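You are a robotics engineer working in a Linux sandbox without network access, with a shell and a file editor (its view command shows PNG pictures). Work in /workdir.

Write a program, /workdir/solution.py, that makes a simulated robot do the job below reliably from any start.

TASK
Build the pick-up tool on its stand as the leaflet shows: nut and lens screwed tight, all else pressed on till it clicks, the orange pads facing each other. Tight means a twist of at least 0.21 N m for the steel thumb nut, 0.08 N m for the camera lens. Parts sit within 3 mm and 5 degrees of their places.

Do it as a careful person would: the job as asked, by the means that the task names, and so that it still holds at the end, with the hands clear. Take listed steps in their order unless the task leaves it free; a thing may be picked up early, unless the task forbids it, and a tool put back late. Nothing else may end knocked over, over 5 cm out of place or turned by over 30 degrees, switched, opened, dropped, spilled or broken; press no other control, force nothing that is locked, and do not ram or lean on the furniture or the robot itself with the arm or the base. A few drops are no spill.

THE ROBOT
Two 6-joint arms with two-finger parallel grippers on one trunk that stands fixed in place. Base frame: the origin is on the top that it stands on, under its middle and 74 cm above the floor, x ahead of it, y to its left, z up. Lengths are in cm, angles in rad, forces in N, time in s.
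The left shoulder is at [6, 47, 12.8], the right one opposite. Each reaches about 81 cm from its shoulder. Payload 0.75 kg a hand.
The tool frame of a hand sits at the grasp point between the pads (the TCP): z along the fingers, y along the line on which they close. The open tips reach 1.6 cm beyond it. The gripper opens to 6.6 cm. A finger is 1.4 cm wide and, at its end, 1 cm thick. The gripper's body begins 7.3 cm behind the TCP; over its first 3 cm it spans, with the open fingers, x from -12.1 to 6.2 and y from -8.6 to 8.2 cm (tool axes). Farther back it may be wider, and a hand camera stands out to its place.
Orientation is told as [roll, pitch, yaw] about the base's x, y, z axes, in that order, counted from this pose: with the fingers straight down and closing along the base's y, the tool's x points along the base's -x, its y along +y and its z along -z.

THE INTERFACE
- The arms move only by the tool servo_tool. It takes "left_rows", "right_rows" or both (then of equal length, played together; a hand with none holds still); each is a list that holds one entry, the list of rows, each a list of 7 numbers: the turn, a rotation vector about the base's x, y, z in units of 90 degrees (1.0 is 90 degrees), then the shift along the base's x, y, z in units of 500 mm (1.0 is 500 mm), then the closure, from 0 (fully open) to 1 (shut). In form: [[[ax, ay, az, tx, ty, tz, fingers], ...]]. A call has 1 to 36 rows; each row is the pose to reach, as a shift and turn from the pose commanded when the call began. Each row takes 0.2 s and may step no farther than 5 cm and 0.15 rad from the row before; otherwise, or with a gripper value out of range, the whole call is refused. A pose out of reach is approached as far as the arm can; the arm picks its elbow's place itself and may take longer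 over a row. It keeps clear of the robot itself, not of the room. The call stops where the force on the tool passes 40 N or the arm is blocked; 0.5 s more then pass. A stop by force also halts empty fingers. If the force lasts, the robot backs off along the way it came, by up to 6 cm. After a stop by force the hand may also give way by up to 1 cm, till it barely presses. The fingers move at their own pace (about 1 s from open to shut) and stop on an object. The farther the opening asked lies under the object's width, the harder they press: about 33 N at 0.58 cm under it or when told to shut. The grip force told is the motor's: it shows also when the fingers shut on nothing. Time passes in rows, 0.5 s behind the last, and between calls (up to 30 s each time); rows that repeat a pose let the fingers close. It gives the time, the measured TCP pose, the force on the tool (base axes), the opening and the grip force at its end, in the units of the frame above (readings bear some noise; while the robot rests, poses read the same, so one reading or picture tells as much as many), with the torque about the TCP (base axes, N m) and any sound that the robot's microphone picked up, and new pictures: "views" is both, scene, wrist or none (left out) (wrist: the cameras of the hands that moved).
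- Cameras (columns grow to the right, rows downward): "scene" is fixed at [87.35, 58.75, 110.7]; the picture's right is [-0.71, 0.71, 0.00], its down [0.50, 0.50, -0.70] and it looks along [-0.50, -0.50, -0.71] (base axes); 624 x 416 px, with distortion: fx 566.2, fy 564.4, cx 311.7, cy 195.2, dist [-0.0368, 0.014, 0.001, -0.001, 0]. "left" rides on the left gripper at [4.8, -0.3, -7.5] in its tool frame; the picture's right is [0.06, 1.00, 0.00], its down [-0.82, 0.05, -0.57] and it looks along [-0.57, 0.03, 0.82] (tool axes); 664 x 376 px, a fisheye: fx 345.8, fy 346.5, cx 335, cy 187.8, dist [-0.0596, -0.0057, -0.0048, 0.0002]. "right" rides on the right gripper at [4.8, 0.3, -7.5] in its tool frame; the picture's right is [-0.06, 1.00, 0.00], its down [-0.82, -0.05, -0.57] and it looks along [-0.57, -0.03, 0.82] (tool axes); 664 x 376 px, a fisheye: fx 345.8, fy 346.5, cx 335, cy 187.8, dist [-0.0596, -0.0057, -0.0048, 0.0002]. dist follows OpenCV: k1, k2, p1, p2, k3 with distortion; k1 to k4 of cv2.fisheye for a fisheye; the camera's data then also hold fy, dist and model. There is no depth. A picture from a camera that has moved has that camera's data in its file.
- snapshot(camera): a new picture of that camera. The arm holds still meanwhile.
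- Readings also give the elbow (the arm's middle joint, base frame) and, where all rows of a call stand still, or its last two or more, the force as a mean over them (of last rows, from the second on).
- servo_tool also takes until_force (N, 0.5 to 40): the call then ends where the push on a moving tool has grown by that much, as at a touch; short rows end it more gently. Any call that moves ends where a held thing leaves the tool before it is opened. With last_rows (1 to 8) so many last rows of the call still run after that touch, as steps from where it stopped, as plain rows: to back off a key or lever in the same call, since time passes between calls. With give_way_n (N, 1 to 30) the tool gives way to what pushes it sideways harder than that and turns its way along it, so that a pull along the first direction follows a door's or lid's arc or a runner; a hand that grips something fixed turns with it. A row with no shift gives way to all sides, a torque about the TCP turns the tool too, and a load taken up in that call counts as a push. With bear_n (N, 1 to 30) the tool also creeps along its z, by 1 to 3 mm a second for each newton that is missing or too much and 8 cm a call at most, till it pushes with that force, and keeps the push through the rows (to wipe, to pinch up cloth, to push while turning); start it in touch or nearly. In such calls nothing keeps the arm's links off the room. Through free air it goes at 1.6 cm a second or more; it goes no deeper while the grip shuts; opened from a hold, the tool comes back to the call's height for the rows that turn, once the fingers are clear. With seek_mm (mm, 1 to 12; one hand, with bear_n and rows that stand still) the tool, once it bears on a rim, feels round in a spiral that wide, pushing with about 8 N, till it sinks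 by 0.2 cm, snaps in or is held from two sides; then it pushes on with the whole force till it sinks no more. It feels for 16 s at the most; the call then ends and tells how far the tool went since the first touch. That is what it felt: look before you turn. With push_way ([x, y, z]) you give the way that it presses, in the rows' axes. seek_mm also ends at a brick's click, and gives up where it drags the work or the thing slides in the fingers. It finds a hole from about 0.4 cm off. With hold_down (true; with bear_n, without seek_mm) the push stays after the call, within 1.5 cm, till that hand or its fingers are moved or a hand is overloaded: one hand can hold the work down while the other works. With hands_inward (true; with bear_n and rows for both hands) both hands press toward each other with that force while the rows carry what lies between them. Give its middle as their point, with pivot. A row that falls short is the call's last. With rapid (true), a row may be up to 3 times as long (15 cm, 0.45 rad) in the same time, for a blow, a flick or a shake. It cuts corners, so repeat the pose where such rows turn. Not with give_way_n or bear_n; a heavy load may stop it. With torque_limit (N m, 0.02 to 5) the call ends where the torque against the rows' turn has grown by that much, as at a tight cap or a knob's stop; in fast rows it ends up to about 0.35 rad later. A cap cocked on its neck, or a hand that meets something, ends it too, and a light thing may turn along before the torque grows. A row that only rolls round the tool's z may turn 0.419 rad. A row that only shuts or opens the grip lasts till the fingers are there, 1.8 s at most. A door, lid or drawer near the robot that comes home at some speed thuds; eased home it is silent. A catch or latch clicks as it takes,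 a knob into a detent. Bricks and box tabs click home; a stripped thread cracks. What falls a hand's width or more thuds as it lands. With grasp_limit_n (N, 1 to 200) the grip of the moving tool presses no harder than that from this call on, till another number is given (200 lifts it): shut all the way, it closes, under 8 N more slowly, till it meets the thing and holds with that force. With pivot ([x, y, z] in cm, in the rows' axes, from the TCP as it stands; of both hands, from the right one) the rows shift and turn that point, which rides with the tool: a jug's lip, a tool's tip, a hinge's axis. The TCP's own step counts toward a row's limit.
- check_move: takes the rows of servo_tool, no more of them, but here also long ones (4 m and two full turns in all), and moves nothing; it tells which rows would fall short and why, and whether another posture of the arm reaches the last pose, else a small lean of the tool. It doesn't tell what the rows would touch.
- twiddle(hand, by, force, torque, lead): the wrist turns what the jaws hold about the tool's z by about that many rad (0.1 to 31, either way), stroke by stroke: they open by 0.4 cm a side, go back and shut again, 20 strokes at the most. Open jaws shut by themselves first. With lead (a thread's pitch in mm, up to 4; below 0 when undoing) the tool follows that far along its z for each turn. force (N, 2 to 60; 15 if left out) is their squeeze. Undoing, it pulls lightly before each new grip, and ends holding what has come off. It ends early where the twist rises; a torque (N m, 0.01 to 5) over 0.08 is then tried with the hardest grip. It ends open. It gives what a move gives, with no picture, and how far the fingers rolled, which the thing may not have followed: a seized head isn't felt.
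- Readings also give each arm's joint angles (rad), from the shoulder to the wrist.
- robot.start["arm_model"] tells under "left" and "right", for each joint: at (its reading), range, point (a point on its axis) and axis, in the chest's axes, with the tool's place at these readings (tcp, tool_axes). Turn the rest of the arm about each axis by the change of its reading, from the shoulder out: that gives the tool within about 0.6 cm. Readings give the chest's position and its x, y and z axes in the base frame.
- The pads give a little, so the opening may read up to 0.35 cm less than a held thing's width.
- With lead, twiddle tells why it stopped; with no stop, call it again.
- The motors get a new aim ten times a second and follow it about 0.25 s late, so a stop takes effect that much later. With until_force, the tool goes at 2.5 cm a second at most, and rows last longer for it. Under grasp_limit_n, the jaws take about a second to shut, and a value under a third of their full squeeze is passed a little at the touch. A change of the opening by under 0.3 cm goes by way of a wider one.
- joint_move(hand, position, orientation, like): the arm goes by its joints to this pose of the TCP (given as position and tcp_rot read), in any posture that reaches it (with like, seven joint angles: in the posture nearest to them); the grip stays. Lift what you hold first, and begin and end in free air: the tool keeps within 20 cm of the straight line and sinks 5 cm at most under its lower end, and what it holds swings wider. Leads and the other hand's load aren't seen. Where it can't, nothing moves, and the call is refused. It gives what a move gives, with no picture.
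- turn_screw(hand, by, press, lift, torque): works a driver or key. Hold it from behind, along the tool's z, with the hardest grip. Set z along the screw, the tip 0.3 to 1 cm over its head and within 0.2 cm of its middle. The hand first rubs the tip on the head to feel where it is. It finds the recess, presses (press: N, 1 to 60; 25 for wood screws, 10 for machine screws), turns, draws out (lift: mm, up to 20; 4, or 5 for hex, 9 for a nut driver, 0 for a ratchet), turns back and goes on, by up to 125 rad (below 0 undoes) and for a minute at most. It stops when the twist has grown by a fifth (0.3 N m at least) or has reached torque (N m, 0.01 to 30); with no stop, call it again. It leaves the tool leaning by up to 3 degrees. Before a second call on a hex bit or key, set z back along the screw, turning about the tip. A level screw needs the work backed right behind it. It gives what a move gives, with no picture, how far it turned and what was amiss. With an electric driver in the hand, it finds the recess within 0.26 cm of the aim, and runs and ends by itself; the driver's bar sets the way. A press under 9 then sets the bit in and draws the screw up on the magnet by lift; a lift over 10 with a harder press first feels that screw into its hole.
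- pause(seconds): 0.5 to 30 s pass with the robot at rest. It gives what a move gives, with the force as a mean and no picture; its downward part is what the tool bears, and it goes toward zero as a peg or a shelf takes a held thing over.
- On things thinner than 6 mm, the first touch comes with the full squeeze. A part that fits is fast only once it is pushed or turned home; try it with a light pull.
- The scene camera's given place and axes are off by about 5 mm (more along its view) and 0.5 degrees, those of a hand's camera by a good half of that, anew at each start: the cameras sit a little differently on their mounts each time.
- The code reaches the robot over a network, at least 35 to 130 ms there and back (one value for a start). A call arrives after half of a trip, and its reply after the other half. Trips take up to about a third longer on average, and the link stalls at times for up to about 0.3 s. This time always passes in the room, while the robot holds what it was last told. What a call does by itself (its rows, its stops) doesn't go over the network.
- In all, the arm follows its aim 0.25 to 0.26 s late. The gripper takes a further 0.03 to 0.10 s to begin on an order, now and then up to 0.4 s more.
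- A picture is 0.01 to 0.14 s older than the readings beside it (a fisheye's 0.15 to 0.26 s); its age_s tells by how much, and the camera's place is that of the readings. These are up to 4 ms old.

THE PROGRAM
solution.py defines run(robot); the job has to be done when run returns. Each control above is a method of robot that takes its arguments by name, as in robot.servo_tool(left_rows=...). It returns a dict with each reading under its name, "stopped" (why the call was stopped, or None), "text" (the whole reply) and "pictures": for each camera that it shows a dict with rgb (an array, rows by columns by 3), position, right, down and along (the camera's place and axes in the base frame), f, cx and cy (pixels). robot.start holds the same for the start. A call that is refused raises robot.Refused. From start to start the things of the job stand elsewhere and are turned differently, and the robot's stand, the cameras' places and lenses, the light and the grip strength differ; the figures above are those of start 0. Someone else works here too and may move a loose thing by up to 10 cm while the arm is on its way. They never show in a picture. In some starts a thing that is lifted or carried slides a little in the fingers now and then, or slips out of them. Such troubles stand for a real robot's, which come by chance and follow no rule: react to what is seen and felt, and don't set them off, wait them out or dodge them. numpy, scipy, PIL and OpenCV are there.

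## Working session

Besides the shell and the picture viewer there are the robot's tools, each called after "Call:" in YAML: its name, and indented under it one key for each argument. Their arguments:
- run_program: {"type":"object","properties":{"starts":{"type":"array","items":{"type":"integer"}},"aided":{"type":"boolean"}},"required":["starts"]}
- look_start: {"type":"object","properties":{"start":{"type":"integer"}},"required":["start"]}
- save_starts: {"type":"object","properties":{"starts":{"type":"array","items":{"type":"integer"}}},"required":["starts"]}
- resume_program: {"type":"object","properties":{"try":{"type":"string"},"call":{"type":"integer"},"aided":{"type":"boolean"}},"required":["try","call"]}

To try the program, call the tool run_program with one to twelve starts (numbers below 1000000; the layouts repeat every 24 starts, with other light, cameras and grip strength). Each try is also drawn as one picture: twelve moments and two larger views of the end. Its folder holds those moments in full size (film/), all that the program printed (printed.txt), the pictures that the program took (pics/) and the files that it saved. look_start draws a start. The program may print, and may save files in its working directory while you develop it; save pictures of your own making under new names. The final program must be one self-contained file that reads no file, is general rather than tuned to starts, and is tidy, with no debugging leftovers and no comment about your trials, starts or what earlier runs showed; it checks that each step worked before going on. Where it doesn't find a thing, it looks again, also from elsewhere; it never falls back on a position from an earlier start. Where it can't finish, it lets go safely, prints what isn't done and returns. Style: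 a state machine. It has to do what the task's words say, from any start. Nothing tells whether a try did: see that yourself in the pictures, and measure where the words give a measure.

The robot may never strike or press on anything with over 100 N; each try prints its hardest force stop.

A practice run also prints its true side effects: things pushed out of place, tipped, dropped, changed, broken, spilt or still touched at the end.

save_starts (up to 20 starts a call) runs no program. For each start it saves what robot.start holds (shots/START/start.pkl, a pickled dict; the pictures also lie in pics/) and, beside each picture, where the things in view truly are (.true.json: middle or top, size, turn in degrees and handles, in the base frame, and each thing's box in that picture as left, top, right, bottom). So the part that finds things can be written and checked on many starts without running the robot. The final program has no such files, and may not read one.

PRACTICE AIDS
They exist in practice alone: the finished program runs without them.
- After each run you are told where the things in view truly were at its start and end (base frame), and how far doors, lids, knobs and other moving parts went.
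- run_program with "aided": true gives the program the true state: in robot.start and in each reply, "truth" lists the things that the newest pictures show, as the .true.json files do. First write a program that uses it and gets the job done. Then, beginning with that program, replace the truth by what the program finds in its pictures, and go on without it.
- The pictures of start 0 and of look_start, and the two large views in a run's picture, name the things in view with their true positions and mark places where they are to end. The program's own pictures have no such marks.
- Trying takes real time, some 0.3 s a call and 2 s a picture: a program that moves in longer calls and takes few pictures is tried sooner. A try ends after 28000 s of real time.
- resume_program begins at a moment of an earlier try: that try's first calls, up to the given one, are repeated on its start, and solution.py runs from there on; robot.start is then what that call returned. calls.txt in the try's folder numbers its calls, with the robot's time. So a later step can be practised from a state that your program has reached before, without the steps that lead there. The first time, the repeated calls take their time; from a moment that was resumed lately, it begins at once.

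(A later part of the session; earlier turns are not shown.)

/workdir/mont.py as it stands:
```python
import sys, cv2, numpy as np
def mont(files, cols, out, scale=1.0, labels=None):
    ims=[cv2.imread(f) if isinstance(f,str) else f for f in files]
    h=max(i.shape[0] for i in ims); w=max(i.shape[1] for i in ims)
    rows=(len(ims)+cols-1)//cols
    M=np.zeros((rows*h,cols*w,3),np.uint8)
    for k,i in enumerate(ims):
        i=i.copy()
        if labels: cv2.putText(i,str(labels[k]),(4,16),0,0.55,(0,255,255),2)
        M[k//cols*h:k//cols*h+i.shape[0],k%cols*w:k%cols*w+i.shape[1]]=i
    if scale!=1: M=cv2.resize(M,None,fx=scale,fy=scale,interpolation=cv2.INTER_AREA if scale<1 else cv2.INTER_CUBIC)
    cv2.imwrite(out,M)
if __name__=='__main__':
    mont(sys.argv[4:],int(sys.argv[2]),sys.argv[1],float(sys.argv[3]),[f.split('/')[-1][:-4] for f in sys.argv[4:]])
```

Call:
run_program:
  starts: [72,73,74,75,76,77,78,79,80,81,82,83]
  aided: true

```text
start 72: the program ran to its end; ended at 1337 s after 973 calls; force stops 0; side effects: none; picture: runs/045_start72/film.png
truly, at the start (base frame, cm): adapter plate middle [30.9, -27.9, 1.2], turned 90.0 degrees; steel thumb nut middle [14.1, -26.6, 1.0], turned 6.0 degrees; red air coupling middle [-3.2, 17.2, 1.3], turned -99.0 degrees; blue air coupling middle [36.2, 1.8, 1.3], turned 97.0 degrees; black camera middle [9.1, -5.8, 2.5], turned -27.0 degrees; camera lens middle [21.7, -17.2, 1.8], turned 10.0 degrees; ring light middle [5.6, -30.5, 0.8], turned -20.0 degrees; white diffuser middle [12.5, 7.7, 0.6], turned -93.0 degrees; gripper body middle [5.9, 21.1, 2.0], turned 51.0 degrees; vacuum block middle [21.9, 16.2, 3.1], turned -149.0 degrees; gripper finger middle [36.6, -2.0, 2.2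], turned -12.0 degrees; suction cup middle [9.9, 29.3, 1.0], turned 104.0 degrees; gripper finger middle [13.4, -0.3, 2.2], turned 26.0 degrees; suction cup middle [33.1, 13.3, 1.0], turned -17.0 degrees; finger rest middle [20.8, 26.0, 0.7], turned 90.0 degrees
truly, at the end (base frame, cm): adapter plate middle [22.2, 1.0, 5.5], turned 90.0 degrees; steel thumb nut middle [22.3, 1.0, 7.6], turned -104.0 degrees; red air coupling middle [26.0, -1.6, 6.4], turned 86.0 degrees; blue air coupling middle [26.0, 1.8, 6.4], turned 98.0 degrees; black camera middle [22.3, -5.6, 7.6], turned -180.0 degrees; camera lens middle [22.3, -5.6, 11.3], turned 104.0 degrees; ring light middle [22.2, -5.6, 12.5], turned 61.0 degrees; white diffuser middle [22.2, -5.6, 13.1], turned -94.0 degrees; gripper body middle [24.0, 7.2, 7.1], turned 90.0 degrees; vacuum block middle [18.9, 7.2, 8.2], turned -90.0 degrees; gripper finger middle [24.0, 8.7, 11.3], turned -90.0 degrees; suction cup middle [18.9, 8.8, 11.5], turned 75.0 degrees; gripper finger middle [24.0, 5.8, 11.3], turned 90.0 degrees; suction cup middle [18.9, 5.6, 11.5], turned -156.0 degrees; finger rest middle [20.8, 26.0, 0.7], turned 90.0 degrees
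[248 330s] Trouble: the plate does not go in.
[973 1337s] The tool is built.
[973 1337s] END real 2334

start 73: the program ran to its end; ended at 1152 s after 823 calls; force stops 0; side effects: none; picture: runs/045_start73/film.png
truly, at the start (base frame, cm): adapter plate middle [8.8, 24.7, 1.2], turned 53.0 degrees; steel thumb nut middle [38.9, 17.3, 1.0], turned 53.0 degrees; red air coupling middle [32.8, -28.6, 1.3], turned 6.0 degrees; blue air coupling middle [35.9, -23.0, 1.3], turned -66.0 degrees; black camera middle [23.3, 21.0, 2.5], turned -14.0 degrees; camera lens middle [23.6, -7.0, 1.8], turned -105.0 degrees; ring light middle [31.8, 16.3, 0.8], turned -81.0 degrees; white diffuser middle [19.4, -21.4, 0.6], turned -179.0 degrees; gripper body middle [2.2, -18.4, 2.0], turned 135.0 degrees; vacuum block middle [26.4, -52.9, 3.1], turned 68.0 degrees; gripper finger middle [23.6, -34.1, 2.2], turned 68.0 degrees; suction cup middle [27.1, -24.3, 1.0], turned -48.0 degrees; gripper finger middle [9.6, -20.8, 2.2], turned 43.0 degrees; suction cup middle [31.0, -16.7, 1.0], turned 68.0 degrees; finger rest middle [14.2, -31.0, 0.7], turned -90.0 degrees; leaflet middle [51.6, -9.2, 13.3], turned -94.0 degrees
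truly, at the end (base frame, cm): adapter plate middle [12.6, -6.0, 5.5], turned -90.0 degrees; steel thumb nut middle [12.7, -6.0, 7.6], turned 24.0 degrees; red air coupling middle [8.9, -3.4, 6.4], turned -165.0 degrees; blue air coupling middle [8.8, -6.9, 6.4], turned 118.0 degrees; black camera middle [12.7, 0.6, 7.6], turned 89.0 degrees; camera lens middle [12.7, 0.6, 11.3], turned -123.0 degrees; ring light middle [12.7, 0.6, 12.4], turned -112.0 degrees; white diffuser middle [12.7, 0.6, 13.0], turned -106.0 degrees; gripper body middle [10.8, -12.2, 7.1], turned -90.0 degrees; vacuum block middle [15.9, -12.3, 8.2], turned -90.0 degrees; gripper finger middle [10.8, -13.7, 11.3], turned 90.0 degrees; suction cup middle [15.9, -13.9, 11.5], turned -23.0 degrees; gripper finger middle [10.8, -10.8, 11.3], turned -90.0 degrees; suction cup middle [15.9, -10.7, 11.5], turned -34.0 degrees; finger rest middle [14.2, -31.0, 0.7], turned -90.0 degrees; leaflet middle [51.6, -9.2, 13.3], turned -94.0 degrees
[679 958s] Trouble: the finger does not go in.
[823 1152s] The tool is built.
[823 1152s] END real 1935

start 74: the program ran to its end; ended at 538 s after 316 calls; force stops 0; side effects: none; picture: runs/045_start74/film.png
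truly, at the start (base frame, cm): adapter plate middle [4.2, 18.1, 1.2], turned -98.0 degrees; steel thumb nut middle [34.8, -1.5, 1.0], turned 118.0 degrees; red air coupling middle [36.9, -11.4, 1.3], turned 116.0 degrees; blue air coupling middle [27.9, 16.1, 1.3], turned 130.0 degrees; black camera middle [41.3, 19.1, 2.5], turned -55.0 degrees; camera lens middle [27.8, 5.3, 1.8], turned -47.0 degrees; ring light middle [16.6, 23.7, 0.8], turned -102.0 degrees; white diffuser middle [19.2, 13.9, 0.6], turned -22.0 degrees; gripper body middle [1.0, -15.8, 2.0], turned 166.0 degrees; vacuum block middle [24.9, -1.9, 3.1], turned 93.0 degrees; gripper finger middle [25.2, -39.0, 2.2], turned 92.0 degrees; suction cup middle [9.3, -34.0, 1.0], turned -90.0 degrees; gripper finger middle [12.2, -22.7, 2.2], turned -109.0 degrees; suction cup middle [36.0, -40.1, 1.0], turned 149.0 degrees; leaflet middle [50.8, -7.9, 13.3], turned -88.0 degrees; finger rest middle [14.2, -31.0, 0.7], turned -90.0 degrees
truly, at the end (base frame, cm): adapter plate middle [12.7, -6.1, 5.5], turned -90.0 degrees; steel thumb nut middle [34.0, 6.1, 1.4], turned 100.0 degrees; red air coupling middle [36.9, -11.4, 1.3], turned 116.0 degrees; blue air coupling middle [27.9, 16.1, 1.3], turned 130.0 degrees; black camera middle [41.3, 19.1, 2.5], turned -55.0 degrees; camera lens middle [27.8, 5.3, 1.8], turned -47.0 degrees; ring light middle [16.6, 23.7, 0.8], turned -102.0 degrees; white diffuser middle [19.2, 13.9, 0.6], turned -22.0 degrees; gripper body middle [1.0, -15.8, 2.0], turned 166.0 degrees; vacuum block middle [24.9, -1.9, 3.1], turned 93.0 degrees; gripper finger middle [25.2, -39.0, 2.2], turned 92.0 degrees; suction cup middle [9.3, -34.0, 1.0], turned -90.0 degrees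; gripper finger middle [12.2, -22.7, 2.2], turned -109.0 degrees; suction cup middle [36.0, -40.1, 1.0], turned 149.0 degrees; finger rest middle [14.2, -31.0, 0.7], turned -90.0 degrees; leaflet middle [47.6, -10.2, 13.3], turned -80.0 degrees
[111 201s] Trouble: the nut slipped out of the right hand.
[314 532s] Not found: nut
[316 538s] Not mounted: nut, blue coupling, red coupling, vacuum block, gripper body, camera, lens, cup, cup, finger, finger, ring light, diffuser
[316 538s] END real 993

start 75: the program ran to its end; ended at 1323 s after 941 calls; force stops 0; side effects: none; picture: runs/045_start75/film.png
truly, at the start (base frame, cm): adapter plate middle [6.2, 23.6, 1.2], turned 68.0 degrees; steel thumb nut middle [20.3, -0.4, 1.0], turned -3.0 degrees; red air coupling middle [34.3, 5.3, 1.3], turned -73.0 degrees; blue air coupling middle [19.4, 9.7, 1.3], turned -164.0 degrees; black camera middle [43.3, 18.3, 2.5], turned 78.0 degrees; camera lens middle [26.9, -3.4, 1.8], turned -145.0 degrees; ring light middle [23.7, 21.7, 0.8], turned -25.0 degrees; white diffuser middle [24.0, 35.8, 0.6], turned -18.0 degrees; gripper body middle [19.7, -41.9, 2.0], turned -137.0 degrees; vacuum block middle [25.0, 4.4, 3.1], turned 162.0 degrees; gripper finger middle [13.6, -36.5, 0.6], turned 17.0 degrees; suction cup middle [23.0, -17.5, 1.0], turned 101.0 degrees; gripper finger middle [32.8, -5.7, 2.2], turned -134.0 degrees; suction cup middle [9.6, -22.6, 1.0], turned 159.0 degrees; finger rest middle [14.7, -28.7, 0.7], turned -86.0 degrees
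truly, at the end (base frame, cm): adapter plate middle [12.7, -6.1, 5.5], turned -90.0 degrees; steel thumb nut middle [12.7, -6.0, 7.6], turned -29.0 degrees; red air coupling middle [8.9, -3.5, 6.4], turned -165.0 degrees; blue air coupling middle [9.0, -6.9, 6.4], turned -154.0 degrees; black camera middle [12.7, 0.5, 7.6], turned 0.0 degrees; camera lens middle [12.7, 0.5, 11.3], turned -147.0 degrees; ring light middle [12.7, 0.5, 12.4], turned 72.0 degrees; white diffuser middle [12.7, 0.6, 13.1], turned -31.0 degrees; gripper body middle [11.0, -12.3, 7.1], turned -90.0 degrees; vacuum block middle [16.1, -12.2, 8.2], turned -90.0 degrees; gripper finger middle [11.0, -10.8, 11.3], turned -90.0 degrees; suction cup middle [16.1, -13.8, 11.5], turned -34.0 degrees; gripper finger middle [11.0, -13.7, 11.3], turned 90.0 degrees; suction cup middle [16.1, -10.6, 11.5], turned -33.0 degrees; finger rest middle [14.7, -28.7, 0.7], turned -86.0 degrees; leaflet middle [50.3, -7.6, 13.3], turned -93.0 degrees
[728 1072s] Trouble: no hand can get at the finger.
[941 1323s] The tool is built.
[941 1323s] END real 2181

start 76: the program ran to its end; ended at 1618 s after 1246 calls; force stops 0; side effects: none; picture: runs/045_start76/film.png
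truly, at the start (base frame, cm): adapter plate middle [6.1, 30.1, 1.2], turned -84.0 degrees; steel thumb nut middle [9.1, 9.0, 1.0], turned 170.0 degrees; red air coupling middle [33.6, 6.4, 1.3], turned -66.0 degrees; blue air coupling middle [4.8, 10.0, 1.3], turned 150.0 degrees; black camera middle [20.1, 30.1, 2.5], turned -83.0 degrees; camera lens middle [24.3, -3.7, 1.8], turned -122.0 degrees; ring light middle [27.6, 19.8, 0.8], turned 68.0 degrees; white diffuser middle [34.6, -14.6, 0.6], turned 7.0 degrees; gripper body middle [26.4, -17.2, 2.0], turned 67.0 degrees; vacuum block middle [22.8, 6.1, 3.1], turned 129.0 degrees; gripper finger middle [4.2, -32.0, 2.2], turned 63.0 degrees; suction cup middle [26.2, -33.1, 1.0], turned 150.0 degrees; gripper finger middle [20.4, -41.6, 2.2], turned 149.0 degrees; suction cup middle [8.0, -21.1, 1.0], turned 151.0 degrees; leaflet middle [51.5, -11.3, 13.3], turned -87.0 degrees; finger rest middle [14.2, -31.0, 0.7], turned -90.0 degrees
truly, at the end (base frame, cm): adapter plate middle [12.8, -6.0, 5.5], turned -90.0 degrees; steel thumb nut middle [12.7, -6.0, 7.6], turned 112.0 degrees; red air coupling middle [9.0, -3.4, 6.4], turned 61.0 degrees; blue air coupling middle [9.0, -6.8, 6.4], turned 85.0 degrees; black camera middle [12.8, 0.6, 7.6], turned 89.0 degrees; camera lens middle [12.8, 0.6, 11.3], turned -124.0 degrees; ring light middle [27.6, 19.8, 0.8], turned 68.0 degrees; white diffuser middle [34.6, -14.6, 0.6], turned 7.0 degrees; gripper body middle [10.9, -12.2, 7.1], turned 90.0 degrees; vacuum block middle [13.8, -23.5, 1.1], turned 9.0 degrees; gripper finger middle [4.2, -32.0, 2.2], turned 63.0 degrees; suction cup middle [26.2, -33.1, 1.0], turned 150.0 degrees; gripper finger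 middle [20.4, -41.6, 2.2], turned 149.0 degrees; suction cup middle [12.7, -27.0, 1.3], turned 10.0 degrees; finger rest middle [14.2, -31.4, 0.7], turned -89.0 degrees; leaflet middle [51.5, -11.3, 13.3], turned -87.0 degrees
[88 145s] Trouble: the plate does not go in.
[108 177s] Trouble: the plate does not go in.
[130 204s] Trouble: the plate does not go in.
[388 576s] Trouble: the vacuum block is not where it was.
[863 1156s] Trouble: the cup does not sit in its place.
[951 1263s] Trouble: the cup does not sit in its place.
[999 1317s] Trouble: the cup does not sit in its place.
[1087 1423s] Trouble: the cup does not sit in its place.
[1156 1502s] Trouble: the cup does not sit in its place.
[1204 1557s] Trouble: the cup does not sit in its place.
[1246 1618s] Not mounted: cup, cup, finger, finger, ring light, diffuser
[1246 1618s] END real 2593

start 77: the program ran to its end; ended at 1316 s after 1025 calls; force stops 1, the hardest at 41 N; side effects: none; picture: runs/045_start77/film.png
truly, at the start (base frame, cm): adapter plate middle [6.9, 15.6, 1.2], turned 2.0 degrees; steel thumb nut middle [9.5, -19.3, 1.0], turned -167.0 degrees; red air coupling middle [19.9, 26.8, 1.3], turned -140.0 degrees; blue air coupling middle [21.8, -42.9, 1.3], turned 158.0 degrees; black camera middle [15.3, 33.9, 2.5], turned -39.0 degrees; camera lens middle [38.4, 16.8, 1.8], turned 96.0 degrees; ring light middle [22.2, 13.1, 0.8], turned -166.0 degrees; white diffuser middle [29.2, 3.2, 0.6], turned 68.0 degrees; gripper body middle [20.7, -23.7, 2.0], turned 116.0 degrees; vacuum block middle [32.1, -27.9, 3.1], turned -115.0 degrees; gripper finger middle [3.9, -12.8, 2.2], turned 15.0 degrees; suction cup middle [24.9, -9.3, 1.0], turned 155.0 degrees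; gripper finger middle [19.2, 5.8, 2.2], turned 31.0 degrees; suction cup middle [24.9, -15.1, 1.0], turned -114.0 degrees; leaflet middle [49.4, -14.3, 13.3], turned -93.0 degrees; finger rest middle [14.2, -31.0, 0.7], turned -90.0 degrees
truly, at the end (base frame, cm): adapter plate middle [12.8, -5.9, 5.5], turned -90.0 degrees; steel thumb nut middle [12.7, -6.0, 7.6], turned -71.0 degrees; red air coupling middle [9.0, -3.4, 6.4], turned -57.0 degrees; blue air coupling middle [9.0, -6.8, 6.4], turned 178.0 degrees; black camera middle [12.7, 0.7, 7.6], turned -1.0 degrees; camera lens middle [12.7, 0.7, 11.3], turned 170.0 degrees; ring light middle [12.8, 0.7, 12.4], turned -112.0 degrees; white diffuser middle [12.8, 0.7, 13.0], turned 109.0 degrees; gripper body middle [11.0, -12.1, 7.1], turned -90.0 degrees; vacuum block middle [16.1, -12.1, 8.2], turned -90.0 degrees; gripper finger middle [11.0, -10.7, 11.3], turned -90.0 degrees; suction cup middle [16.1, -10.5, 11.5], turned -146.0 degrees; gripper finger middle [11.0, -13.6, 11.3], turned 90.0 degrees; suction cup middle [16.1, -13.7, 11.5], turned 100.0 degrees; finger rest middle [14.2, -31.0, 0.7], turned -90.0 degrees; leaflet middle [49.4, -14.3, 13.3], turned -93.0 degrees
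[137 186s] Trouble: the plate slipped out of the left hand.
[219 294s] Trouble: the hand did not get down to the nut.
[243 321s] Trouble: the hand did not get down to the nut.
[420 588s] Trouble: the blue coupling is not where it was.
[1025 1316s] The tool is built.
[1025 1316s] END real 2171

start 78: the program ran to its end; ended at 1068 s after 789 calls; force stops 0; side effects: none; picture: runs/045_start78/film.png
truly, at the start (base frame, cm): adapter plate middle [12.8, 29.0, 1.2], turned -33.0 degrees; steel thumb nut middle [34.7, -10.1, 1.0], turned 41.0 degrees; red air coupling middle [24.8, 2.3, 1.3], turned -74.0 degrees; blue air coupling middle [37.0, -23.4, 1.3], turned 81.0 degrees; black camera middle [12.6, 15.3, 2.5], turned -117.0 degrees; camera lens middle [25.1, 10.0, 1.8], turned 123.0 degrees; ring light middle [35.8, 11.2, 0.8], turned 115.0 degrees; white diffuser middle [40.4, 34.5, 0.6], turned -8.0 degrees; gripper body middle [3.3, -16.3, 2.0], turned -44.0 degrees; vacuum block middle [25.7, -6.5, 3.1], turned 96.0 degrees; gripper finger middle [16.2, -13.6, 2.2], turned 88.0 degrees; suction cup middle [10.2, -35.1, 1.0], turned 176.0 degrees; gripper finger middle [20.0, -42.7, 2.2], turned -91.0 degrees; suction cup middle [25.5, -29.4, 1.0], turned 163.0 degrees; leaflet middle [51.5, 4.6, 13.3], turned -90.0 degrees; finger rest middle [14.2, -26.0, 0.7], turned -90.0 degrees
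truly, at the end (base frame, cm): adapter plate middle [12.8, -1.1, 5.5], turned -90.0 degrees; steel thumb nut middle [12.7, -1.0, 7.6], turned 69.0 degrees; red air coupling middle [9.0, 1.5, 6.4], turned -70.0 degrees; blue air coupling middle [9.0, -1.9, 6.4], turned -23.0 degrees; black camera middle [12.7, 5.5, 7.6], turned -91.0 degrees; camera lens middle [12.7, 5.5, 11.3], turned 105.0 degrees; ring light middle [12.7, 5.5, 12.4], turned -105.0 degrees; white diffuser middle [12.7, 5.5, 13.1], turned -22.0 degrees; gripper body middle [11.0, -7.3, 7.1], turned 90.0 degrees; vacuum block middle [16.1, -7.2, 8.2], turned 90.0 degrees; gripper finger middle [11.0, -8.7, 11.3], turned 90.0 degrees; suction cup middle [16.1, -5.6, 11.5], turned 157.0 degrees; gripper finger middle [11.0, -5.8, 11.3], turned -90.0 degrees; suction cup middle [16.1, -8.8, 11.5], turned -47.0 degrees; finger rest middle [14.2, -26.0, 0.7], turned -90.0 degrees; leaflet middle [51.5, 4.6, 13.3], turned -90.0 degrees
[789 1068s] The tool is built.
[789 1068s] END real 1838

start 79: the program ran to its end; ended at 1742 s after 1291 calls; force stops 0; side effects: none; picture: runs/045_start79/film.png
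truly, at the start (base frame, cm): adapter plate middle [5.8, 18.6, 1.2], turned -74.0 degrees; steel thumb nut middle [29.0, -3.4, 1.0], turned 24.0 degrees; red air coupling middle [34.5, -11.6, 1.3], turned 107.0 degrees; blue air coupling middle [7.8, -35.0, 1.3], turned 56.0 degrees; black camera middle [17.9, 22.7, 2.5], turned 120.0 degrees; camera lens middle [29.5, 29.4, 1.8], turned -58.0 degrees; ring light middle [32.1, 20.8, 0.8], turned 113.0 degrees; white diffuser middle [22.5, 8.9, 0.6], turned -116.0 degrees; gripper body middle [36.6, -35.1, 2.0], turned -120.0 degrees; vacuum block middle [27.5, -13.2, 3.1], turned 117.0 degrees; gripper finger middle [24.5, -5.2, 2.2], turned -140.0 degrees; suction cup middle [0.1, -11.7, 1.0], turned -93.0 degrees; gripper finger middle [38.3, -27.6, 2.2], turned -127.0 degrees; suction cup middle [28.6, -24.1, 1.0], turned -44.0 degrees; leaflet middle [51.9, -11.3, 13.3], turned -90.0 degrees; finger rest middle [14.2, -31.0, 0.7], turned -90.0 degrees
truly, at the end (base frame, cm): adapter plate middle [12.8, -6.1, 5.5], turned -90.0 degrees; steel thumb nut middle [12.7, -6.0, 7.6], turned -12.0 degrees; red air coupling middle [9.2, -3.3, 7.1], turned -15.0 degrees; blue air coupling middle [9.0, -6.7, 6.9], turned -31.0 degrees; black camera middle [12.7, 0.6, 7.6], turned 179.0 degrees; camera lens middle [12.7, 0.6, 11.3], turned -42.0 degrees; ring light middle [12.7, 0.6, 12.3], turned 167.0 degrees; white diffuser middle [12.7, 0.6, 13.0], turned 177.0 degrees; gripper body middle [11.0, -12.3, 7.1], turned 90.0 degrees; vacuum block middle [16.1, -12.3, 8.2], turned -90.0 degrees; gripper finger middle [11.0, -10.8, 11.3], turned -90.0 degrees; suction cup middle [16.1, -10.7, 11.5], turned 129.0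 degrees; gripper finger middle [11.0, -13.7, 11.3], turned 90.0 degrees; suction cup middle [16.0, -13.9, 11.5], turned -59.0 degrees; finger rest middle [14.2, -31.0, 0.7], turned -90.0 degrees; leaflet middle [51.9, -11.3, 13.3], turned -90.0 degrees
[926 1253s] Trouble: the hand did not get down to the red coupling.
[1197 1620s] Trouble: the hand did not get down to the red coupling.
[1291 1742s] Not all the mounted parts are clicked in.
[1291 1742s] END real 3000

start 80: the program ran to its end; ended at 497 s after 393 calls; force stops 1, the hardest at 41 N; side effects: none; picture: runs/045_start80/film.png
truly, at the start (base frame, cm): adapter plate middle [5.3, 22.7, 1.2], turned -89.0 degrees; steel thumb nut middle [22.4, 26.2, 1.0], turned -25.0 degrees; red air coupling middle [36.9, -20.9, 1.3], turned 45.0 degrees; blue air coupling middle [18.2, -19.6, 1.3], turned -91.0 degrees; black camera middle [24.8, 4.8, 2.5], turned 176.0 degrees; camera lens middle [25.0, -5.8, 1.8], turned -71.0 degrees; ring light middle [20.6, 15.3, 0.8], turned -97.0 degrees; white diffuser middle [33.0, 27.2, 0.6], turned 137.0 degrees; gripper body middle [-1.2, -18.8, 2.0], turned 155.0 degrees; vacuum block middle [35.9, -1.3, 3.1], turned -48.0 degrees; gripper finger middle [32.6, -32.3, 2.2], turned -179.0 degrees; suction cup middle [30.6, -3.9, 1.0], turned -81.0 degrees; gripper finger middle [28.7, -24.1, 0.7], turned 92.0 degrees; suction cup middle [33.0, -12.0, 1.0], turned -48.0 degrees; leaflet middle [52.5, 0.9, 13.3], turned -88.0 degrees; finger rest middle [22.3, -28.6, 0.7], turned -108.0 degrees
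truly, at the end (base frame, cm): adapter plate middle [5.4, 22.7, 1.2], turned -89.0 degrees; steel thumb nut middle [22.4, 26.2, 1.0], turned -25.0 degrees; red air coupling middle [36.9, -20.9, 1.3], turned 45.0 degrees; blue air coupling middle [18.2, -19.6, 1.3], turned -91.0 degrees; black camera middle [24.8, 4.8, 2.5], turned 176.0 degrees; camera lens middle [25.0, -5.8, 1.8], turned -71.0 degrees; ring light middle [20.6, 15.3, 0.8], turned -97.0 degrees; white diffuser middle [33.0, 27.2, 0.6], turned 137.0 degrees; gripper body middle [-1.2, -18.8, 2.0], turned 155.0 degrees; vacuum block middle [35.9, -1.3, 3.1], turned -48.0 degrees; gripper finger middle [32.6, -32.3, 2.2], turned -179.0 degrees; suction cup middle [30.6, -3.9, 1.0], turned -81.0 degrees; gripper finger middle [28.7, -24.1, 0.7], turned 92.0 degrees; suction cup middle [33.0, -12.0, 1.0], turned -48.0 degrees; finger rest middle [22.3, -28.6, 0.7], turned -108.0 degrees
[94 171s] Trouble: the plate does not go in.
[110 187s] Trouble: the plate does not go in.
[127 204s] Trouble: the plate does not go in.
[146 223s] Trouble: the plate does not go in.
[215 296s] Trouble: the plate does not go in.
[233 314s] Trouble: the plate does not go in.
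[250 331s] Trouble: the plate does not go in.
[322 411s] Trouble: the plate does not go in.
[340 429s] Trouble: the plate does not go in.
[358 447s] Trouble: the plate does not go in.
[393 497s] Not mounted: plate, nut, blue coupling, red coupling, vacuum block, gripper body, camera, lens, cup, cup, finger, finger, ring light, diffuser
[393 497s] END real 1044

start 81: the program ran to its end; ended at 885 s after 680 calls; force stops 0; side effects: none; picture: runs/045_start81/film.png
truly, at the start (base frame, cm): adapter plate middle [4.8, 24.6, 1.2], turned -94.0 degrees; steel thumb nut middle [30.1, 0.1, 1.0], turned -54.0 degrees; red air coupling middle [11.3, -22.2, 1.3], turned -84.0 degrees; blue air coupling middle [34.1, -5.2, 1.3], turned 2.0 degrees; black camera middle [22.1, 32.2, 2.5], turned -96.0 degrees; camera lens middle [18.0, 23.8, 1.8], turned 103.0 degrees; ring light middle [33.6, 18.6, 0.8], turned 42.0 degrees; white diffuser middle [22.0, 4.8, 0.6], turned 103.0 degrees; gripper body middle [30.4, -13.5, 2.0], turned 149.0 degrees; vacuum block middle [31.1, -27.5, 3.1], turned -63.0 degrees; gripper finger middle [7.6, -22.3, 2.2], turned -41.0 degrees; suction cup middle [23.1, -9.6, 1.0], turned -59.0 degrees; gripper finger middle [18.6, -22.4, 2.2], turned -86.0 degrees; suction cup middle [7.6, -36.2, 1.0], turned -94.0 degrees; leaflet middle [50.8, -6.5, 13.3], turned -85.0 degrees; finger rest middle [14.2, -31.0, 0.7], turned -90.0 degrees
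truly, at the end (base frame, cm): adapter plate middle [12.7, -6.1, 5.5], turned -90.0 degrees; steel thumb nut middle [12.7, -6.0, 7.6], turned 157.0 degrees; red air coupling middle [8.9, -3.5, 6.4], turned 38.0 degrees; blue air coupling middle [9.0, -6.9, 6.4], turned -150.0 degrees; black camera middle [12.7, 0.5, 7.6], turned 0.0 degrees; camera lens middle [12.7, 0.5, 11.3], turned 166.0 degrees; ring light middle [33.6, 18.6, 0.8], turned 42.0 degrees; white diffuser middle [22.0, 4.8, 0.6], turned 103.0 degrees; gripper body middle [11.0, -12.3, 7.1], turned -90.0 degrees; vacuum block middle [16.1, -12.2, 8.2], turned 90.0 degrees; gripper finger middle [7.7, -22.3, 2.2], turned -41.0 degrees; suction cup middle [16.1, -10.6, 11.5], turned -25.0 degrees; gripper finger middle [18.6, -22.4, 2.2], turned -86.0 degrees; suction cup middle [7.6, -36.2, 1.0], turned -94.0 degrees; finger rest middle [14.2, -31.0, 0.7], turned -90.0 degrees; leaflet middle [50.8, -6.5, 13.3], turned -85.0 degrees
[611 840s] Trouble: no hand can get at the cup.
[644 858s] Trouble: no hand can get at the cup.
[677 874s] Trouble: no hand can get at the cup.
[680 885s] Not mounted: cup, finger, finger, ring light, diffuser
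[680 885s] END real 1579

start 82: the program ran to its end; ended at 2064 s after 1548 calls; force stops 0; side effects: none; picture: runs/045_start82/film.png
truly, at the start (base frame, cm): adapter plate middle [5.8, 24.0, 1.2], turned -70.0 degrees; steel thumb nut middle [28.4, 21.1, 1.0], turned -168.0 degrees; red air coupling middle [35.6, 22.8, 1.3], turned 96.0 degrees; blue air coupling middle [20.6, 5.6, 1.3], turned -129.0 degrees; black camera middle [21.2, 25.8, 2.5], turned -128.0 degrees; camera lens middle [30.1, -11.1, 1.8], turned -76.0 degrees; ring light middle [22.8, -1.5, 0.8], turned -118.0 degrees; white diffuser middle [30.3, 11.7, 0.6], turned 128.0 degrees; gripper body middle [32.0, -4.2, 2.0], turned 16.0 degrees; vacuum block middle [23.3, -22.4, 3.1], turned -123.0 degrees; gripper finger middle [35.8, 0.3, 2.2], turned -77.0 degrees; suction cup middle [32.2, -17.4, 1.0], turned -174.0 degrees; gripper finger middle [16.6, -9.2, 2.2], turned 92.0 degrees; suction cup middle [-0.6, -29.0, 1.0], turned 176.0 degrees; leaflet middle [50.4, -2.5, 13.3], turned -90.0 degrees; finger rest middle [14.2, -21.0, 0.7], turned -90.0 degrees
truly, at the end (base frame, cm): adapter plate middle [12.7, 4.1, 5.5], turned -90.0 degrees; steel thumb nut middle [12.7, 4.0, 7.6], turned 99.0 degrees; red air coupling middle [9.0, 6.7, 6.4], turned 70.0 degrees; blue air coupling middle [8.9, 3.2, 6.4], turned -131.0 degrees; black camera middle [12.7, 10.7, 7.7], turned 90.0 degrees; camera lens middle [12.7, 10.7, 11.4], turned -90.0 degrees; ring light middle [12.7, 10.7, 12.5], turned -112.0 degrees; white diffuser middle [12.7, 10.7, 13.1], turned -150.0 degrees; gripper body middle [11.0, -2.2, 7.1], turned -90.0 degrees; vacuum block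 middle [16.1, -2.1, 8.2], turned -90.0 degrees; gripper finger middle [11.0, -0.7, 11.3], turned -89.0 degrees; suction cup middle [16.1, -0.5, 11.5], turned 137.0 degrees; gripper finger middle [11.0, -3.6, 11.3], turned 90.0 degrees; suction cup middle [16.1, -3.7, 11.5], turned 0.0 degrees; finger rest middle [14.2, -21.0, 0.7], turned -90.0 degrees
[63 127s] Trouble: the left hand has no way there.
[897 1150s] Trouble: the finger does not go in.
[918 1174s] Trouble: the finger does not go in.
[1361 1788s] Trouble: the hand did not get down to the blue coupling.
[1475 1955s] Trouble: the hand did not get down to the blue coupling.
[1486 1976s] Trouble: the grip on the ring light failed.
[1548 2064s] Not all the mounted parts are clicked in.
[1548 2064s] END real 3632

start 83: the program ran to its end; ended at 2053 s after 1423 calls; force stops 0; side effects: none; picture: runs/045_start83/film.png
truly, at the start (base frame, cm): adapter plate middle [17.0, -15.2, 1.2], turned -35.0 degrees; steel thumb nut middle [-0.2, -33.1, 1.0], turned 174.0 degrees; red air coupling middle [11.4, 22.0, 1.3], turned 172.0 degrees; blue air coupling middle [29.1, 16.4, 1.3], turned -55.0 degrees; black camera middle [35.0, -29.2, 2.5], turned -49.0 degrees; camera lens middle [12.1, 1.4, 1.8], turned -179.0 degrees; ring light middle [20.9, -30.6, 0.8], turned 0.0 degrees; white diffuser middle [1.5, -20.2, 0.6], turned 177.0 degrees; gripper body middle [28.5, 37.9, 2.0], turned 103.0 degrees; vacuum block middle [16.0, 13.5, 3.1], turned 169.0 degrees; gripper finger middle [15.4, 26.7, 2.2], turned 36.0 degrees; suction cup middle [35.5, 26.6, 1.0], turned -85.0 degrees; gripper finger middle [6.7, 11.3, 2.2], turned -33.0 degrees; suction cup middle [34.0, 16.3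, 1.0], turned 96.0 degrees; finger rest middle [20.8, 26.0, 0.7], turned 90.0 degrees
truly, at the end (base frame, cm): adapter plate middle [22.2, 1.0, 5.5], turned 90.0 degrees; steel thumb nut middle [22.3, 1.0, 7.6], turned 44.0 degrees; red air coupling middle [26.1, -1.5, 6.4], turned 113.0 degrees; blue air coupling middle [26.0, 1.8, 7.3], turned 107.0 degrees; black camera middle [7.9, 0.5, 2.3], turned -90.0 degrees; camera lens middle [11.6, 0.5, 2.8], turned -94.0 degrees; ring light middle [12.7, 0.5, 3.0], turned 87.0 degrees; white diffuser middle [22.2, -5.5, 6.3], turned 165.0 degrees; gripper body middle [24.0, 7.2, 7.1], turned 90.0 degrees; vacuum block middle [18.9, 7.2, 8.2], turned 90.0 degrees; gripper finger middle [24.0, 8.7, 11.3], turned -90.0 degrees; suction cup middle [18.9, 5.6, 11.5], turned 135.0 degrees; gripper finger middle [24.0, 5.8, 11.3], turned 88.0 degrees; suction cup middle [18.9, 8.8, 11.5], turned -64.0 degrees; finger rest middle [20.8, 26.0, 0.7], turned 90.0 degrees
[902 1283s] Trouble: the grip on the ring light failed.
[976 1383s] Trouble: the grip on the camera failed.
[988 1401s] Trouble: the grip on the ring light failed.
[1000 1421s] Trouble: the grip on the camera failed.
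[1069 1518s] Trouble: the grip on the ring light failed.
[1081 1538s] Trouble: the grip on the camera failed.
[1093 1556s] Trouble: the grip on the ring light failed.
[1159 1655s] Trouble: the diffuser does not sit in its place.
[1236 1766s] Trouble: the right hand has no way there.
[1309 1874s] Trouble: the right hand has no way there.
[1421 2046s] Not found: diffuser
[1423 2053s] Not mounted: diffuser
[1423 2053s] Not all the mounted parts are clicked in.
[1423 2053s] END real 3234
```

```bash
cd /workdir; grep -v " see " runs/045_start80/log.txt | cut -c1-260 | head -70
```

```text
[28 68s] SURVEY missing ['gripper body', 'finger', 'stand']
[28 68s]  hints fing1.32(26,-25,0.4,t90) stan1.23(13,-6,0.1,t0) grip1.20(-1,-19,-0.1,t0) fing1.17(29,-22,-0.0,t0) fing1.04(30,-24,0.0,t2) fing1.03(34,-25,0.7,t90)
[36 106s]  inspected>1.07 fing1.27(26,-25,0.6,t90) fing0.65(30,-24,0.1,t1)
[44 117s]  inspected>1.07 stan1.27(13,-6,0.1,t0)
[52 126s]  inspected>1.07 grip1.22(-1,-19,-0.4,t1)
[68 133s] == state51 real 436s plate [ 5. 22.] l c7.6 w3.80 31/-0>30/-0 (24s)
[71 143s]  merit plate 1.23
[74 146s]  merit plate 0.96
[93 171s]  sink False  19.5/46 18.6/40 14.1/18 12.9/17 11.0/7 10.8/7 8.2/10 8.2/11 8.2/8 8.3/4 8.3/4 8.3/4 xy [-0.3 -0.3]
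[94 171s] Trouble: the plate does not go in.
[109 187s]  sink False  15.7/6 13.9/5 12.1/3 8.9/14 8.4/16 8.3/9 8.3/11 8.3/11 8.3/11 xy [-0.8 -0.8]
[110 187s] Trouble: the plate does not go in.
[126 204s]  sink False  17.0/27 14.7/20 14.5/15 11.2/16 9.0/12 8.8/6 8.7/4 8.8/10 8.8/10 8.8/11 xy [ 0.5 -1. ]
[127 204s] Trouble: the plate does not go in.
[145 223s]  sink False  20.9/21 15.3/13 15.1/16 13.4/11 10.0/11 10.0/3 8.9/7 8.7/6 8.8/3 8.8/2 8.8/2 8.8/2 xy [0.1 0.2]
[146 223s] Trouble: the plate does not go in.
[160 242s]  sink False  9.2/3 6.3/30 4.5/22 4.3/9 4.2/8 4.2/7 3.9/7 3.8/6 3.8/6 xy [-0.2  0.6]
[166 248s]  hints plat1.39(5,23,-0.0,t0)
[174 253s]  inspected>1.07 plat1.41(5,23,-0.0,t0)
[190 259s] == state173 real 670s plate [ 5. 23.] l c7.7 w3.80 60/-0>60/-1 (21s)
[193 269s]  merit plate 1.29
[196 273s]  merit plate 1.06
[214 296s]  sink False  17.8/15 16.0/9 15.4/5 13.7/4 8.8/16 7.6/21 7.9/5 8.0/1 8.0/1 8.0/3 8.0/3 xy [-0.2 -0.3]
[215 296s] Trouble: the plate does not go in.
[232 314s]  sink False  21.5/29 16.8/6 15.8/12 13.0/7 9.2/19 7.7/24 7.7/7 7.8/8 7.7/8 7.8/9 7.8/9 xy [ 0.2 -0.9]
[233 314s] Trouble: the plate does not go in.
[249 331s]  sink False  15.4/18 13.3/13 10.7/5 9.6/3 8.4/6 8.0/6 7.9/6 8.0/6 7.9/6 8.0/5 xy [-0.4 -0.3]
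[250 331s] Trouble: the plate does not go in.
[266 352s]   !  stopped in row 2 (left hand): the force on the tool passed its limit at 41 N (the readings are from after the stop)
[266 352s]  sink False  10.8/16 8.8/8 6.4/4 4.7/2 3.4/5 3.3/5 3.3/5 2.2/1 1.9/2 1.4/3 1.4/4 xy [-0.2 -0.3]
[272 357s]  hints plat1.41(5,23,-0.1,t0)
[280 364s]  inspected>1.07 plat1.39(5,22,-0.1,t0)
[296 371s] == state279 real 856s plate [ 5. 22.] l c8.7 w3.80 -135/0>-135/1 (23s)
[299 384s]  merit plate 1.28
[302 387s]  merit plate 1.06
[321 411s]  sink False  20.5/43 16.1/29 12.0/16 11.5/11 10.2/8 9.3/10 7.7/10 7.7/9 7.7/10 7.7/10 7.7/11 7.7/9 xy [ 0.7 -0.7]
[322 411s] Trouble: the plate does not go in.
[327 417s]  reset_aim
[339 429s]  sink False  16.9/18 15.7/16 11.0/13 8.2/10 7.7/4 7.7/4 7.7/4 7.7/5 7.7/5 xy [-0.3 -0.4]
[340 429s] Trouble: the plate does not go in.
[357 447s]  sink False  21.0/26 17.4/9 15.0/3 12.1/8 12.0/7 8.1/18 8.1/18 7.8/10 8.1/2 8.0/2 8.0/2 xy [ 0.1 -0.2]
[358 447s] Trouble: the plate does not go in.
[372 466s]  sink False  8.9/11 8.3/15 6.0/13 4.2/10 3.2/8 3.2/8 3.2/8 3.2/8 3.2/8 xy [ 0.8 -0.3]
[383 482s]  hints plat1.32(5,23,-0.0,t0) plat1.06(52,18,-0.0,t5)
[391 491s]  inspected>1.15 plat1.41(5,23,-0.1,t0)
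[391 491s] == state390 real 1041s PARK (0s)
[393 497s] Not mounted: plate, nut, blue coupling, red coupling, vacuum block, gripper body, camera, lens, cup, cup, finger, finger, ring light, diffuser
[393 497s] END real 1044
```

```bash
cd /workdir; grep " see " runs/045_start80/log.txt | cut -c1-200 | head -30; cat dev/pic.py; cat dev/load.py
```

```text
[32 101s]  see red :50 rest:42 fing:79 
[36 106s]  see red :82 cup:76 rest:48 fing:69 
[40 110s]  see lens:55 cup:69 blue:78 
[44 117s]  see blue:86 
[48 120s]  see rest:42 stan:58 
[52 126s]  see blue:78 rest:79 stan:59 
[71 143s]  see nut:61 plat:74 
[74 146s]  see nut:58 plat:67 
[80 157s]  see came:64 plat:60 vacu:61 rest:62 fing:52 
[82 160s]  see came:68 plat:60 vacu:62 rest:64 fing:55 
[94 171s]  see came:65 plat:60 vacu:64 fing:51 
[99 176s]  see came:61 plat:58 vacu:67 rest:72 fing:57 
[101 179s]  see came:65 plat:60 vacu:64 rest:64 fing:55 
[110 187s]  see came:65 plat:60 vacu:63 rest:62 fing:53 
[115 192s]  see came:67 plat:60 vacu:63 rest:69 fing:55 
[117 195s]  see came:66 plat:61 vacu:64 rest:61 fing:53 
[127 204s]  see came:65 plat:60 vacu:63 rest:61 fing:53 
[132 209s]  see came:64 plat:60 vacu:66 rest:69 fing:54 
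[134 212s]  see came:66 plat:60 vacu:63 rest:66 fing:59 
[146 223s]  see came:65 plat:61 vacu:64 rest:60 fing:53 
[151 231s]  see nut:49 plat:59 
[166 248s]  see nut:80 
[170 250s]  see nut:80 
[174 253s]  see  
[193 269s]  see ring:67 plat:77 
[196 273s]  see ring:59 plat:69 
[202 283s]  see came:59 ring:61 lens:33 cup:83 plat:64 
[204 286s]  see came:62 ring:69 lens:32 cup:82 plat:64 
[215 296s]  see came:60 ring:64 lens:27 cup:84 plat:64 
[220 301s]  see came:69 lens:35 cup:83 plat:63 
import sys
exec(open('/workdir/dev/load.py').read())
C=calls(sys.argv[1]); ns=[int(a) for a in sys.argv[2:]]
ims=[]
for n in ns:
    while C[n][1]!='snapshot': n+=1
    r=C[n][3]; ims.append((n,np.ascontiguousarray(r['pictures'][C[n][2]['camera']]['rgb'][::-1,::-1,::-1])))
mont([i for _,i in ims],2,'/workdir/v/m.png',1,[n for n,_ in ims])
import sys,glob,pickle,json,time
sys.path.insert(0,'/workdir'); sys.path.insert(0,'/workdir/dev')
from mont import mont
ORDER=[l.strip() for l in open('/workdir/src/ORDER') if l.strip()]
for _f in ORDER: exec(compile(open('/workdir/src/'+_f).read(),'/workdir/src/'+_f,'exec'))
np.set_printoptions(precision=2,suppress=True,linewidth=170)
def read_pose(r,h): return pose(r[h+'_position'],Rotation.from_euler('xyz',r[h+'_tcp_rot']).as_matrix()@DOWN)
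def cam_pose(p):
    u,_,v=np.linalg.svd(np.array([p['right'],p['down'],p['along']],float).T); return pose(p['position'],u@v)
def nominal_mount(h):
    s=1 if h=='right' else -1
    u,_,v=np.linalg.svd(np.array([[-.06*s,.998,0],[-.817,-.049*s,-.575],[-.574,-.034*s,.818]]).T); return pose((4.75,.29*s,-7.55),u@v)
_L={}
def mkview(r,h):
    p=r['pictures'][h]; k=(p['f'],p['cx'])
    if k not in _L: _L[k]=Lens(p)
    v=View(p,_L[k],nominal_mount(h),r[h+'_gripper_width']); v.read=read_pose(r,h); v.cam=v.read@nominal_mount(h); v.h=h; v.r=r; v.rgb=p['rgb']; return v
def old_views(runs=('005_start2','006_start2')):
    out={}
    for run in runs:
        for i,e in enumerate(pickle.load(open(f'/workdir/runs/{run}/log.pkl','rb'))):
            for h in ['left','right']:
                if h in e['r'].get('pictures',{}): out[f'{run[:3]}.{i}{h[0]}']=mkview(e['r'],h)
    return out
def draw(v,items,size=None,zoom=2,centre=None,on_table=False):
    """items: (shape, seen_at[, colour]); size: crop around first item"""
    pts=[(Outline(v,it[0],it[1]).pixels,it[2] if len(it)>2 else (0,0,255)) for it in items]
    im=np.ascontiguousarray(v.rgb[...,::-1]); o=np.zeros(2); wh=np.array([664,376])*zoom
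    if size:
        P=pts[0][0] if len(pts[0][0]) else np.array([[330.,180]]); c=(P.min(0)+P.max(0))/2; wh=np.array(size if np.ndim(size) else (size,size)); zoom=min(wh/(P.max(0)-P.min(0)+24)); o=c-wh/2/zoom
    im=cv2.warpAffine(im,np.array([[1/zoom,0,o[0]],[0,1/zoom,o[1]]]),tuple(int(k) for k in wh),flags=cv2.INTER_CUBIC|cv2.WARP_INVERSE_MAP)
    for P,c in pts:
        for u in (P-o)*zoom: cv2.circle(im,(int(u[0]*16),int(u[1]*16)),16,c,-1,cv2.LINE_AA,4)
    return np.ascontiguousarray(im[::-1,::-1])
def rectify(v,seen_at,z,xr,yr,res=0.02):
    xs,ys=np.meshgrid(np.arange(xr[0],xr[1],res),np.arange(yr[1],yr[0],-res))
    uv=v.lens.project(apply(seen_at,np.dstack([xs,ys,0*xs+z]))).astype(np.float32)
    im=cv2.remap(np.ascontiguousarray(v.rgb[...,::-1]),uv,None,cv2.INTER_CUBIC)
    for x in range(int(xr[0]),int(xr[1])+1):
        for y in range(int(yr[0]),int(yr[1])+1):
            cv2.drawMarker(im,(int(round((x-xr[0])/res)),int(round((yr[1]-y)/res))),(0,0,255) if x%5==0 and y%5==0 else (0,200,0),cv2.MARKER_CROSS,7)
    return im
SH={'left':np.array([6,47,12.8]),'right':np.array([6,-47,12.8])}
def calls(run):
    f=open(glob.glob(f'/workdir/runs/{run}'+('' if 'start' in run else '*')+'/calls.pkl')[0],'rb'); out=[]
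    while True:
        try: out.append(pickle.load(f))
        except Exception: return out
        ps=out[-1][3].get('pictures') or {}
        for h in ps:
            if isinstance(ps[h]['rgb'],str): ps[h]=LazyPic(ps[h]); ps[h].dir=f.name.rsplit('/',1)[0]
class LazyPic(dict):
    def __getitem__(s,k):
        v=dict.__getitem__(s,k)
        return np.ascontiguousarray(cv2.imread(s.dir+'/'+v)[...,::-1]) if k=='rgb' else v
def notes(r): return ' | '.join(l for l in r['text'].split('\n') if not l.startswith(('t:','left_','right_','chest','left joints allow','right joints allow')))
exec(open('/workdir/dev/wrap.py').read())
np.set_printoptions(precision=2,suppress=True,linewidth=170)
class Fake:
    def __init__(s,start): s.start=start
def truth_of(start):
    th={}
    for c in ['scene','left','right']:
        for t in json.load(open(f'/workdir/shots/{start%24}/pics/000_{c}.true.json'))['things']: th[(t['name'],tuple(t['centre']))]=t
    return [t for t in th.values() if t['name'] in KIND]
def replay(run):
    """yields (n, arm, view) for each snapshot, keeping the arms' readings up to date"""
    C=calls(run); B=Belief(); arms={h:Arm(Fake(C[0][3]),h,B) for h in SH}
    def gen():
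        for n,name,kw,r in C[1:]:
            if 'left_position' in r:
                for a in arms.values(): a.take(r)
            if name=='snapshot' and kw['camera'] in arms:
                a=arms[kw['camera']]; p=r['pictures'][a.side]; v=View(p,a.lens,a.mount,a.opening); v.rgb=p['rgb']; v.h=a.side; yield n,a,v
    return B,arms,gen()
def job_of(run,n=None):
    import types
    m=types.ModuleType('<run_path>'); m.__dict__.update(globals()); sys.modules['<run_path>']=m
    fs=sorted(glob.glob(f'/workdir/runs/{run}'+('' if 'start' in run else '*')+'/state*.pkl'),key=lambda f:int(f.split('state')[-1][:-4]))
    f=[f for f in fs if n is None or int(f.split('state')[-1][:-4])<=n] or fs[:1]
    j=pickle.load(open(f[-1],'rb'))
    for t in j.cell.things+j.cell.fixtures: t.shape=SHAPES[t.kind]; t.merit=getattr(t,'merit',SURE)
    return j
def shot_of(W,C,n):
    _,name,kw,r=C[n]; a=W.arms[kw['camera']=='right']; last=[c[3] for c in C[:n] if 'left_position' in c[3]][-1]; a.take(last)
    v=View(r['pictures'][a.side],a.lens,a.mount,a.opening); v.rgb=r['pictures'][a.side]['rgb']; return Shot(a,a.q,v)
```

```bash
cd /workdir; python3 dev/pic.py 045_start80 48 52 80 82 202 204; for s in 72 76 73 78; do echo == $s; grep -E "see|plate" runs/045_start$s/log.txt | awk '/== .* plate/{f=1} /CHECK plate/{print; exit} f' | cut -c1-200 | head -24; done
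```

```text
== 72
[221 284s] == state200 real 713s plate [ 31. -28.] r c8.9 w3.80 60/0>60/0 (29s)
[224 296s]  see lens:36 plat:79 fing:66 fing:71 
[224 296s]  merit plate 1.24
[227 299s]  see plat:73 fing:66 
[227 299s]  merit plate 1.0
[233 309s]  see grip:56 plat:60 diff:79 
[235 312s]  see grip:59 plat:59 diff:77 
[248 330s]  see grip:56 cup:81 plat:54 diff:80 SLID [ 3.31 -0.   -0.8 ] [ 6.36 10.63  0.49]
[248 330s] Trouble: the plate does not go in.
[253 342s]  see grip:63 plat:51 diff:83 
[255 345s]  see grip:61 blue:53 plat:53 diff:86 
[268 362s]  see stan:58 grip:62 cup:74 plat:48 diff:79 
[271 367s]  see stan:57 grip:59 cup:79 plat:68 diff:80 
[271 367s] CHECK plate SEARCH sup0.68 [0.3 0.5 0.6 0.1 0.  0.1] true [22.2, 1.0] z4.3 yaw90.0 tilt0
== 76
[63 91s] == state35 real 286s plate [ 6. 30.] l c9.1 w3.80 -114/0>-120/0 (47s)
[66 105s]  see nut:83 blue:87 ring:62 plat:77 came:73 
[66 105s]  merit plate 1.27
[69 109s]  see blue:89 plat:71 came:79 
[69 109s]  merit plate 1.01
[75 120s]  see diff:80 grip:68 plat:70 SLID [2.6  0.78 9.02] [ 2.3   2.08 -7.49]
[77 129s]  see diff:86 grip:64 plat:70 
[88 145s]  see diff:84 grip:62 lens:67 plat:60 cup:69 stan:64 SLID [ 3.63  0.21 -1.3 ] [ 1.6   4.32 -6.58]
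[88 145s] Trouble: the plate does not go in.
[93 157s]  see diff:82 grip:56 plat:68 
[95 159s]  see diff:85 grip:61 plat:68 
[108 177s]  see diff:82 grip:54 lens:68 plat:68 rest:43 stan:63 
[108 177s] Trouble: the plate does not go in.
[113 182s]  see diff:81 grip:58 plat:68 
[115 185s]  see diff:86 grip:63 plat:67 
[130 204s]  see diff:81 grip:60 lens:70 plat:66 cup:72 rest:55 stan:66 
[130 204s] Trouble: the plate does not go in.
[135 210s]  see diff:84 grip:64 plat:68 
[137 213s]  see diff:85 grip:61 plat:67 
[150 230s]  see diff:81 grip:62 lens:69 plat:65 rest:56 stan:69 
[153 233s]  see diff:85 grip:58 lens:68 plat:72 cup:67 rest:59 stan:66 
[153 233s] CHECK plate SEARCH sup0.72 [-0.9  1.1  3.  -0.7 -0.2  0.4] true [12.8, -6.0] z4.3 yaw-90.0 tilt0
== 73
[50 96s] == state35 real 294s plate [ 9. 24.] l c6.9 w3.80 -8/-0>-151/0 (33s)
[53 100s]  see came:66 ring:63 plat:71 
[53 100s]  merit plate 1.24
[56 103s]  see came:71 plat:64 
[56 103s]  merit plate 1.03
[62 116s]  see plat:57 cup:80 diff:81 grip:62 rest:28 
[64 118s]  see plat:59 cup:82 diff:77 grip:68 rest:35 
[77 135s]  see plat:55 diff:82 grip:71 stan:70 
[80 138s]  see plat:68 cup:91 diff:80 grip:67 fing:78 stan:71 
[80 138s] CHECK plate SEARCH sup0.68 [ 0.8 -0.1  1.4 -0.1  0.6  0.9] true [12.7, -6.1] z4.3 yaw-90.0 tilt0
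== 78
[56 98s] == state37 real 305s plate [13. 29.] l c7.7 w3.80 -93/-0>-150/0 (35s)
[59 107s]  see came:75 lens:65 plat:68 
[59 107s]  merit plate 1.29
[62 110s]  see came:79 plat:62 
[62 110s]  merit plate 0.92
[68 121s]  see plat:54 rest:48 
[70 124s]  see plat:55 grip:61 
[82 140s]  see plat:54 fing:64 stan:61 
[85 144s]  see plat:69 grip:71 fing:50 stan:67 
[85 144s] CHECK plate SEARCH sup0.69 [ 1.2 -0.3  0.6  0.1 -0.3  1.7] true [12.7, -1.1] z4.3 yaw-90.0 tilt0
```

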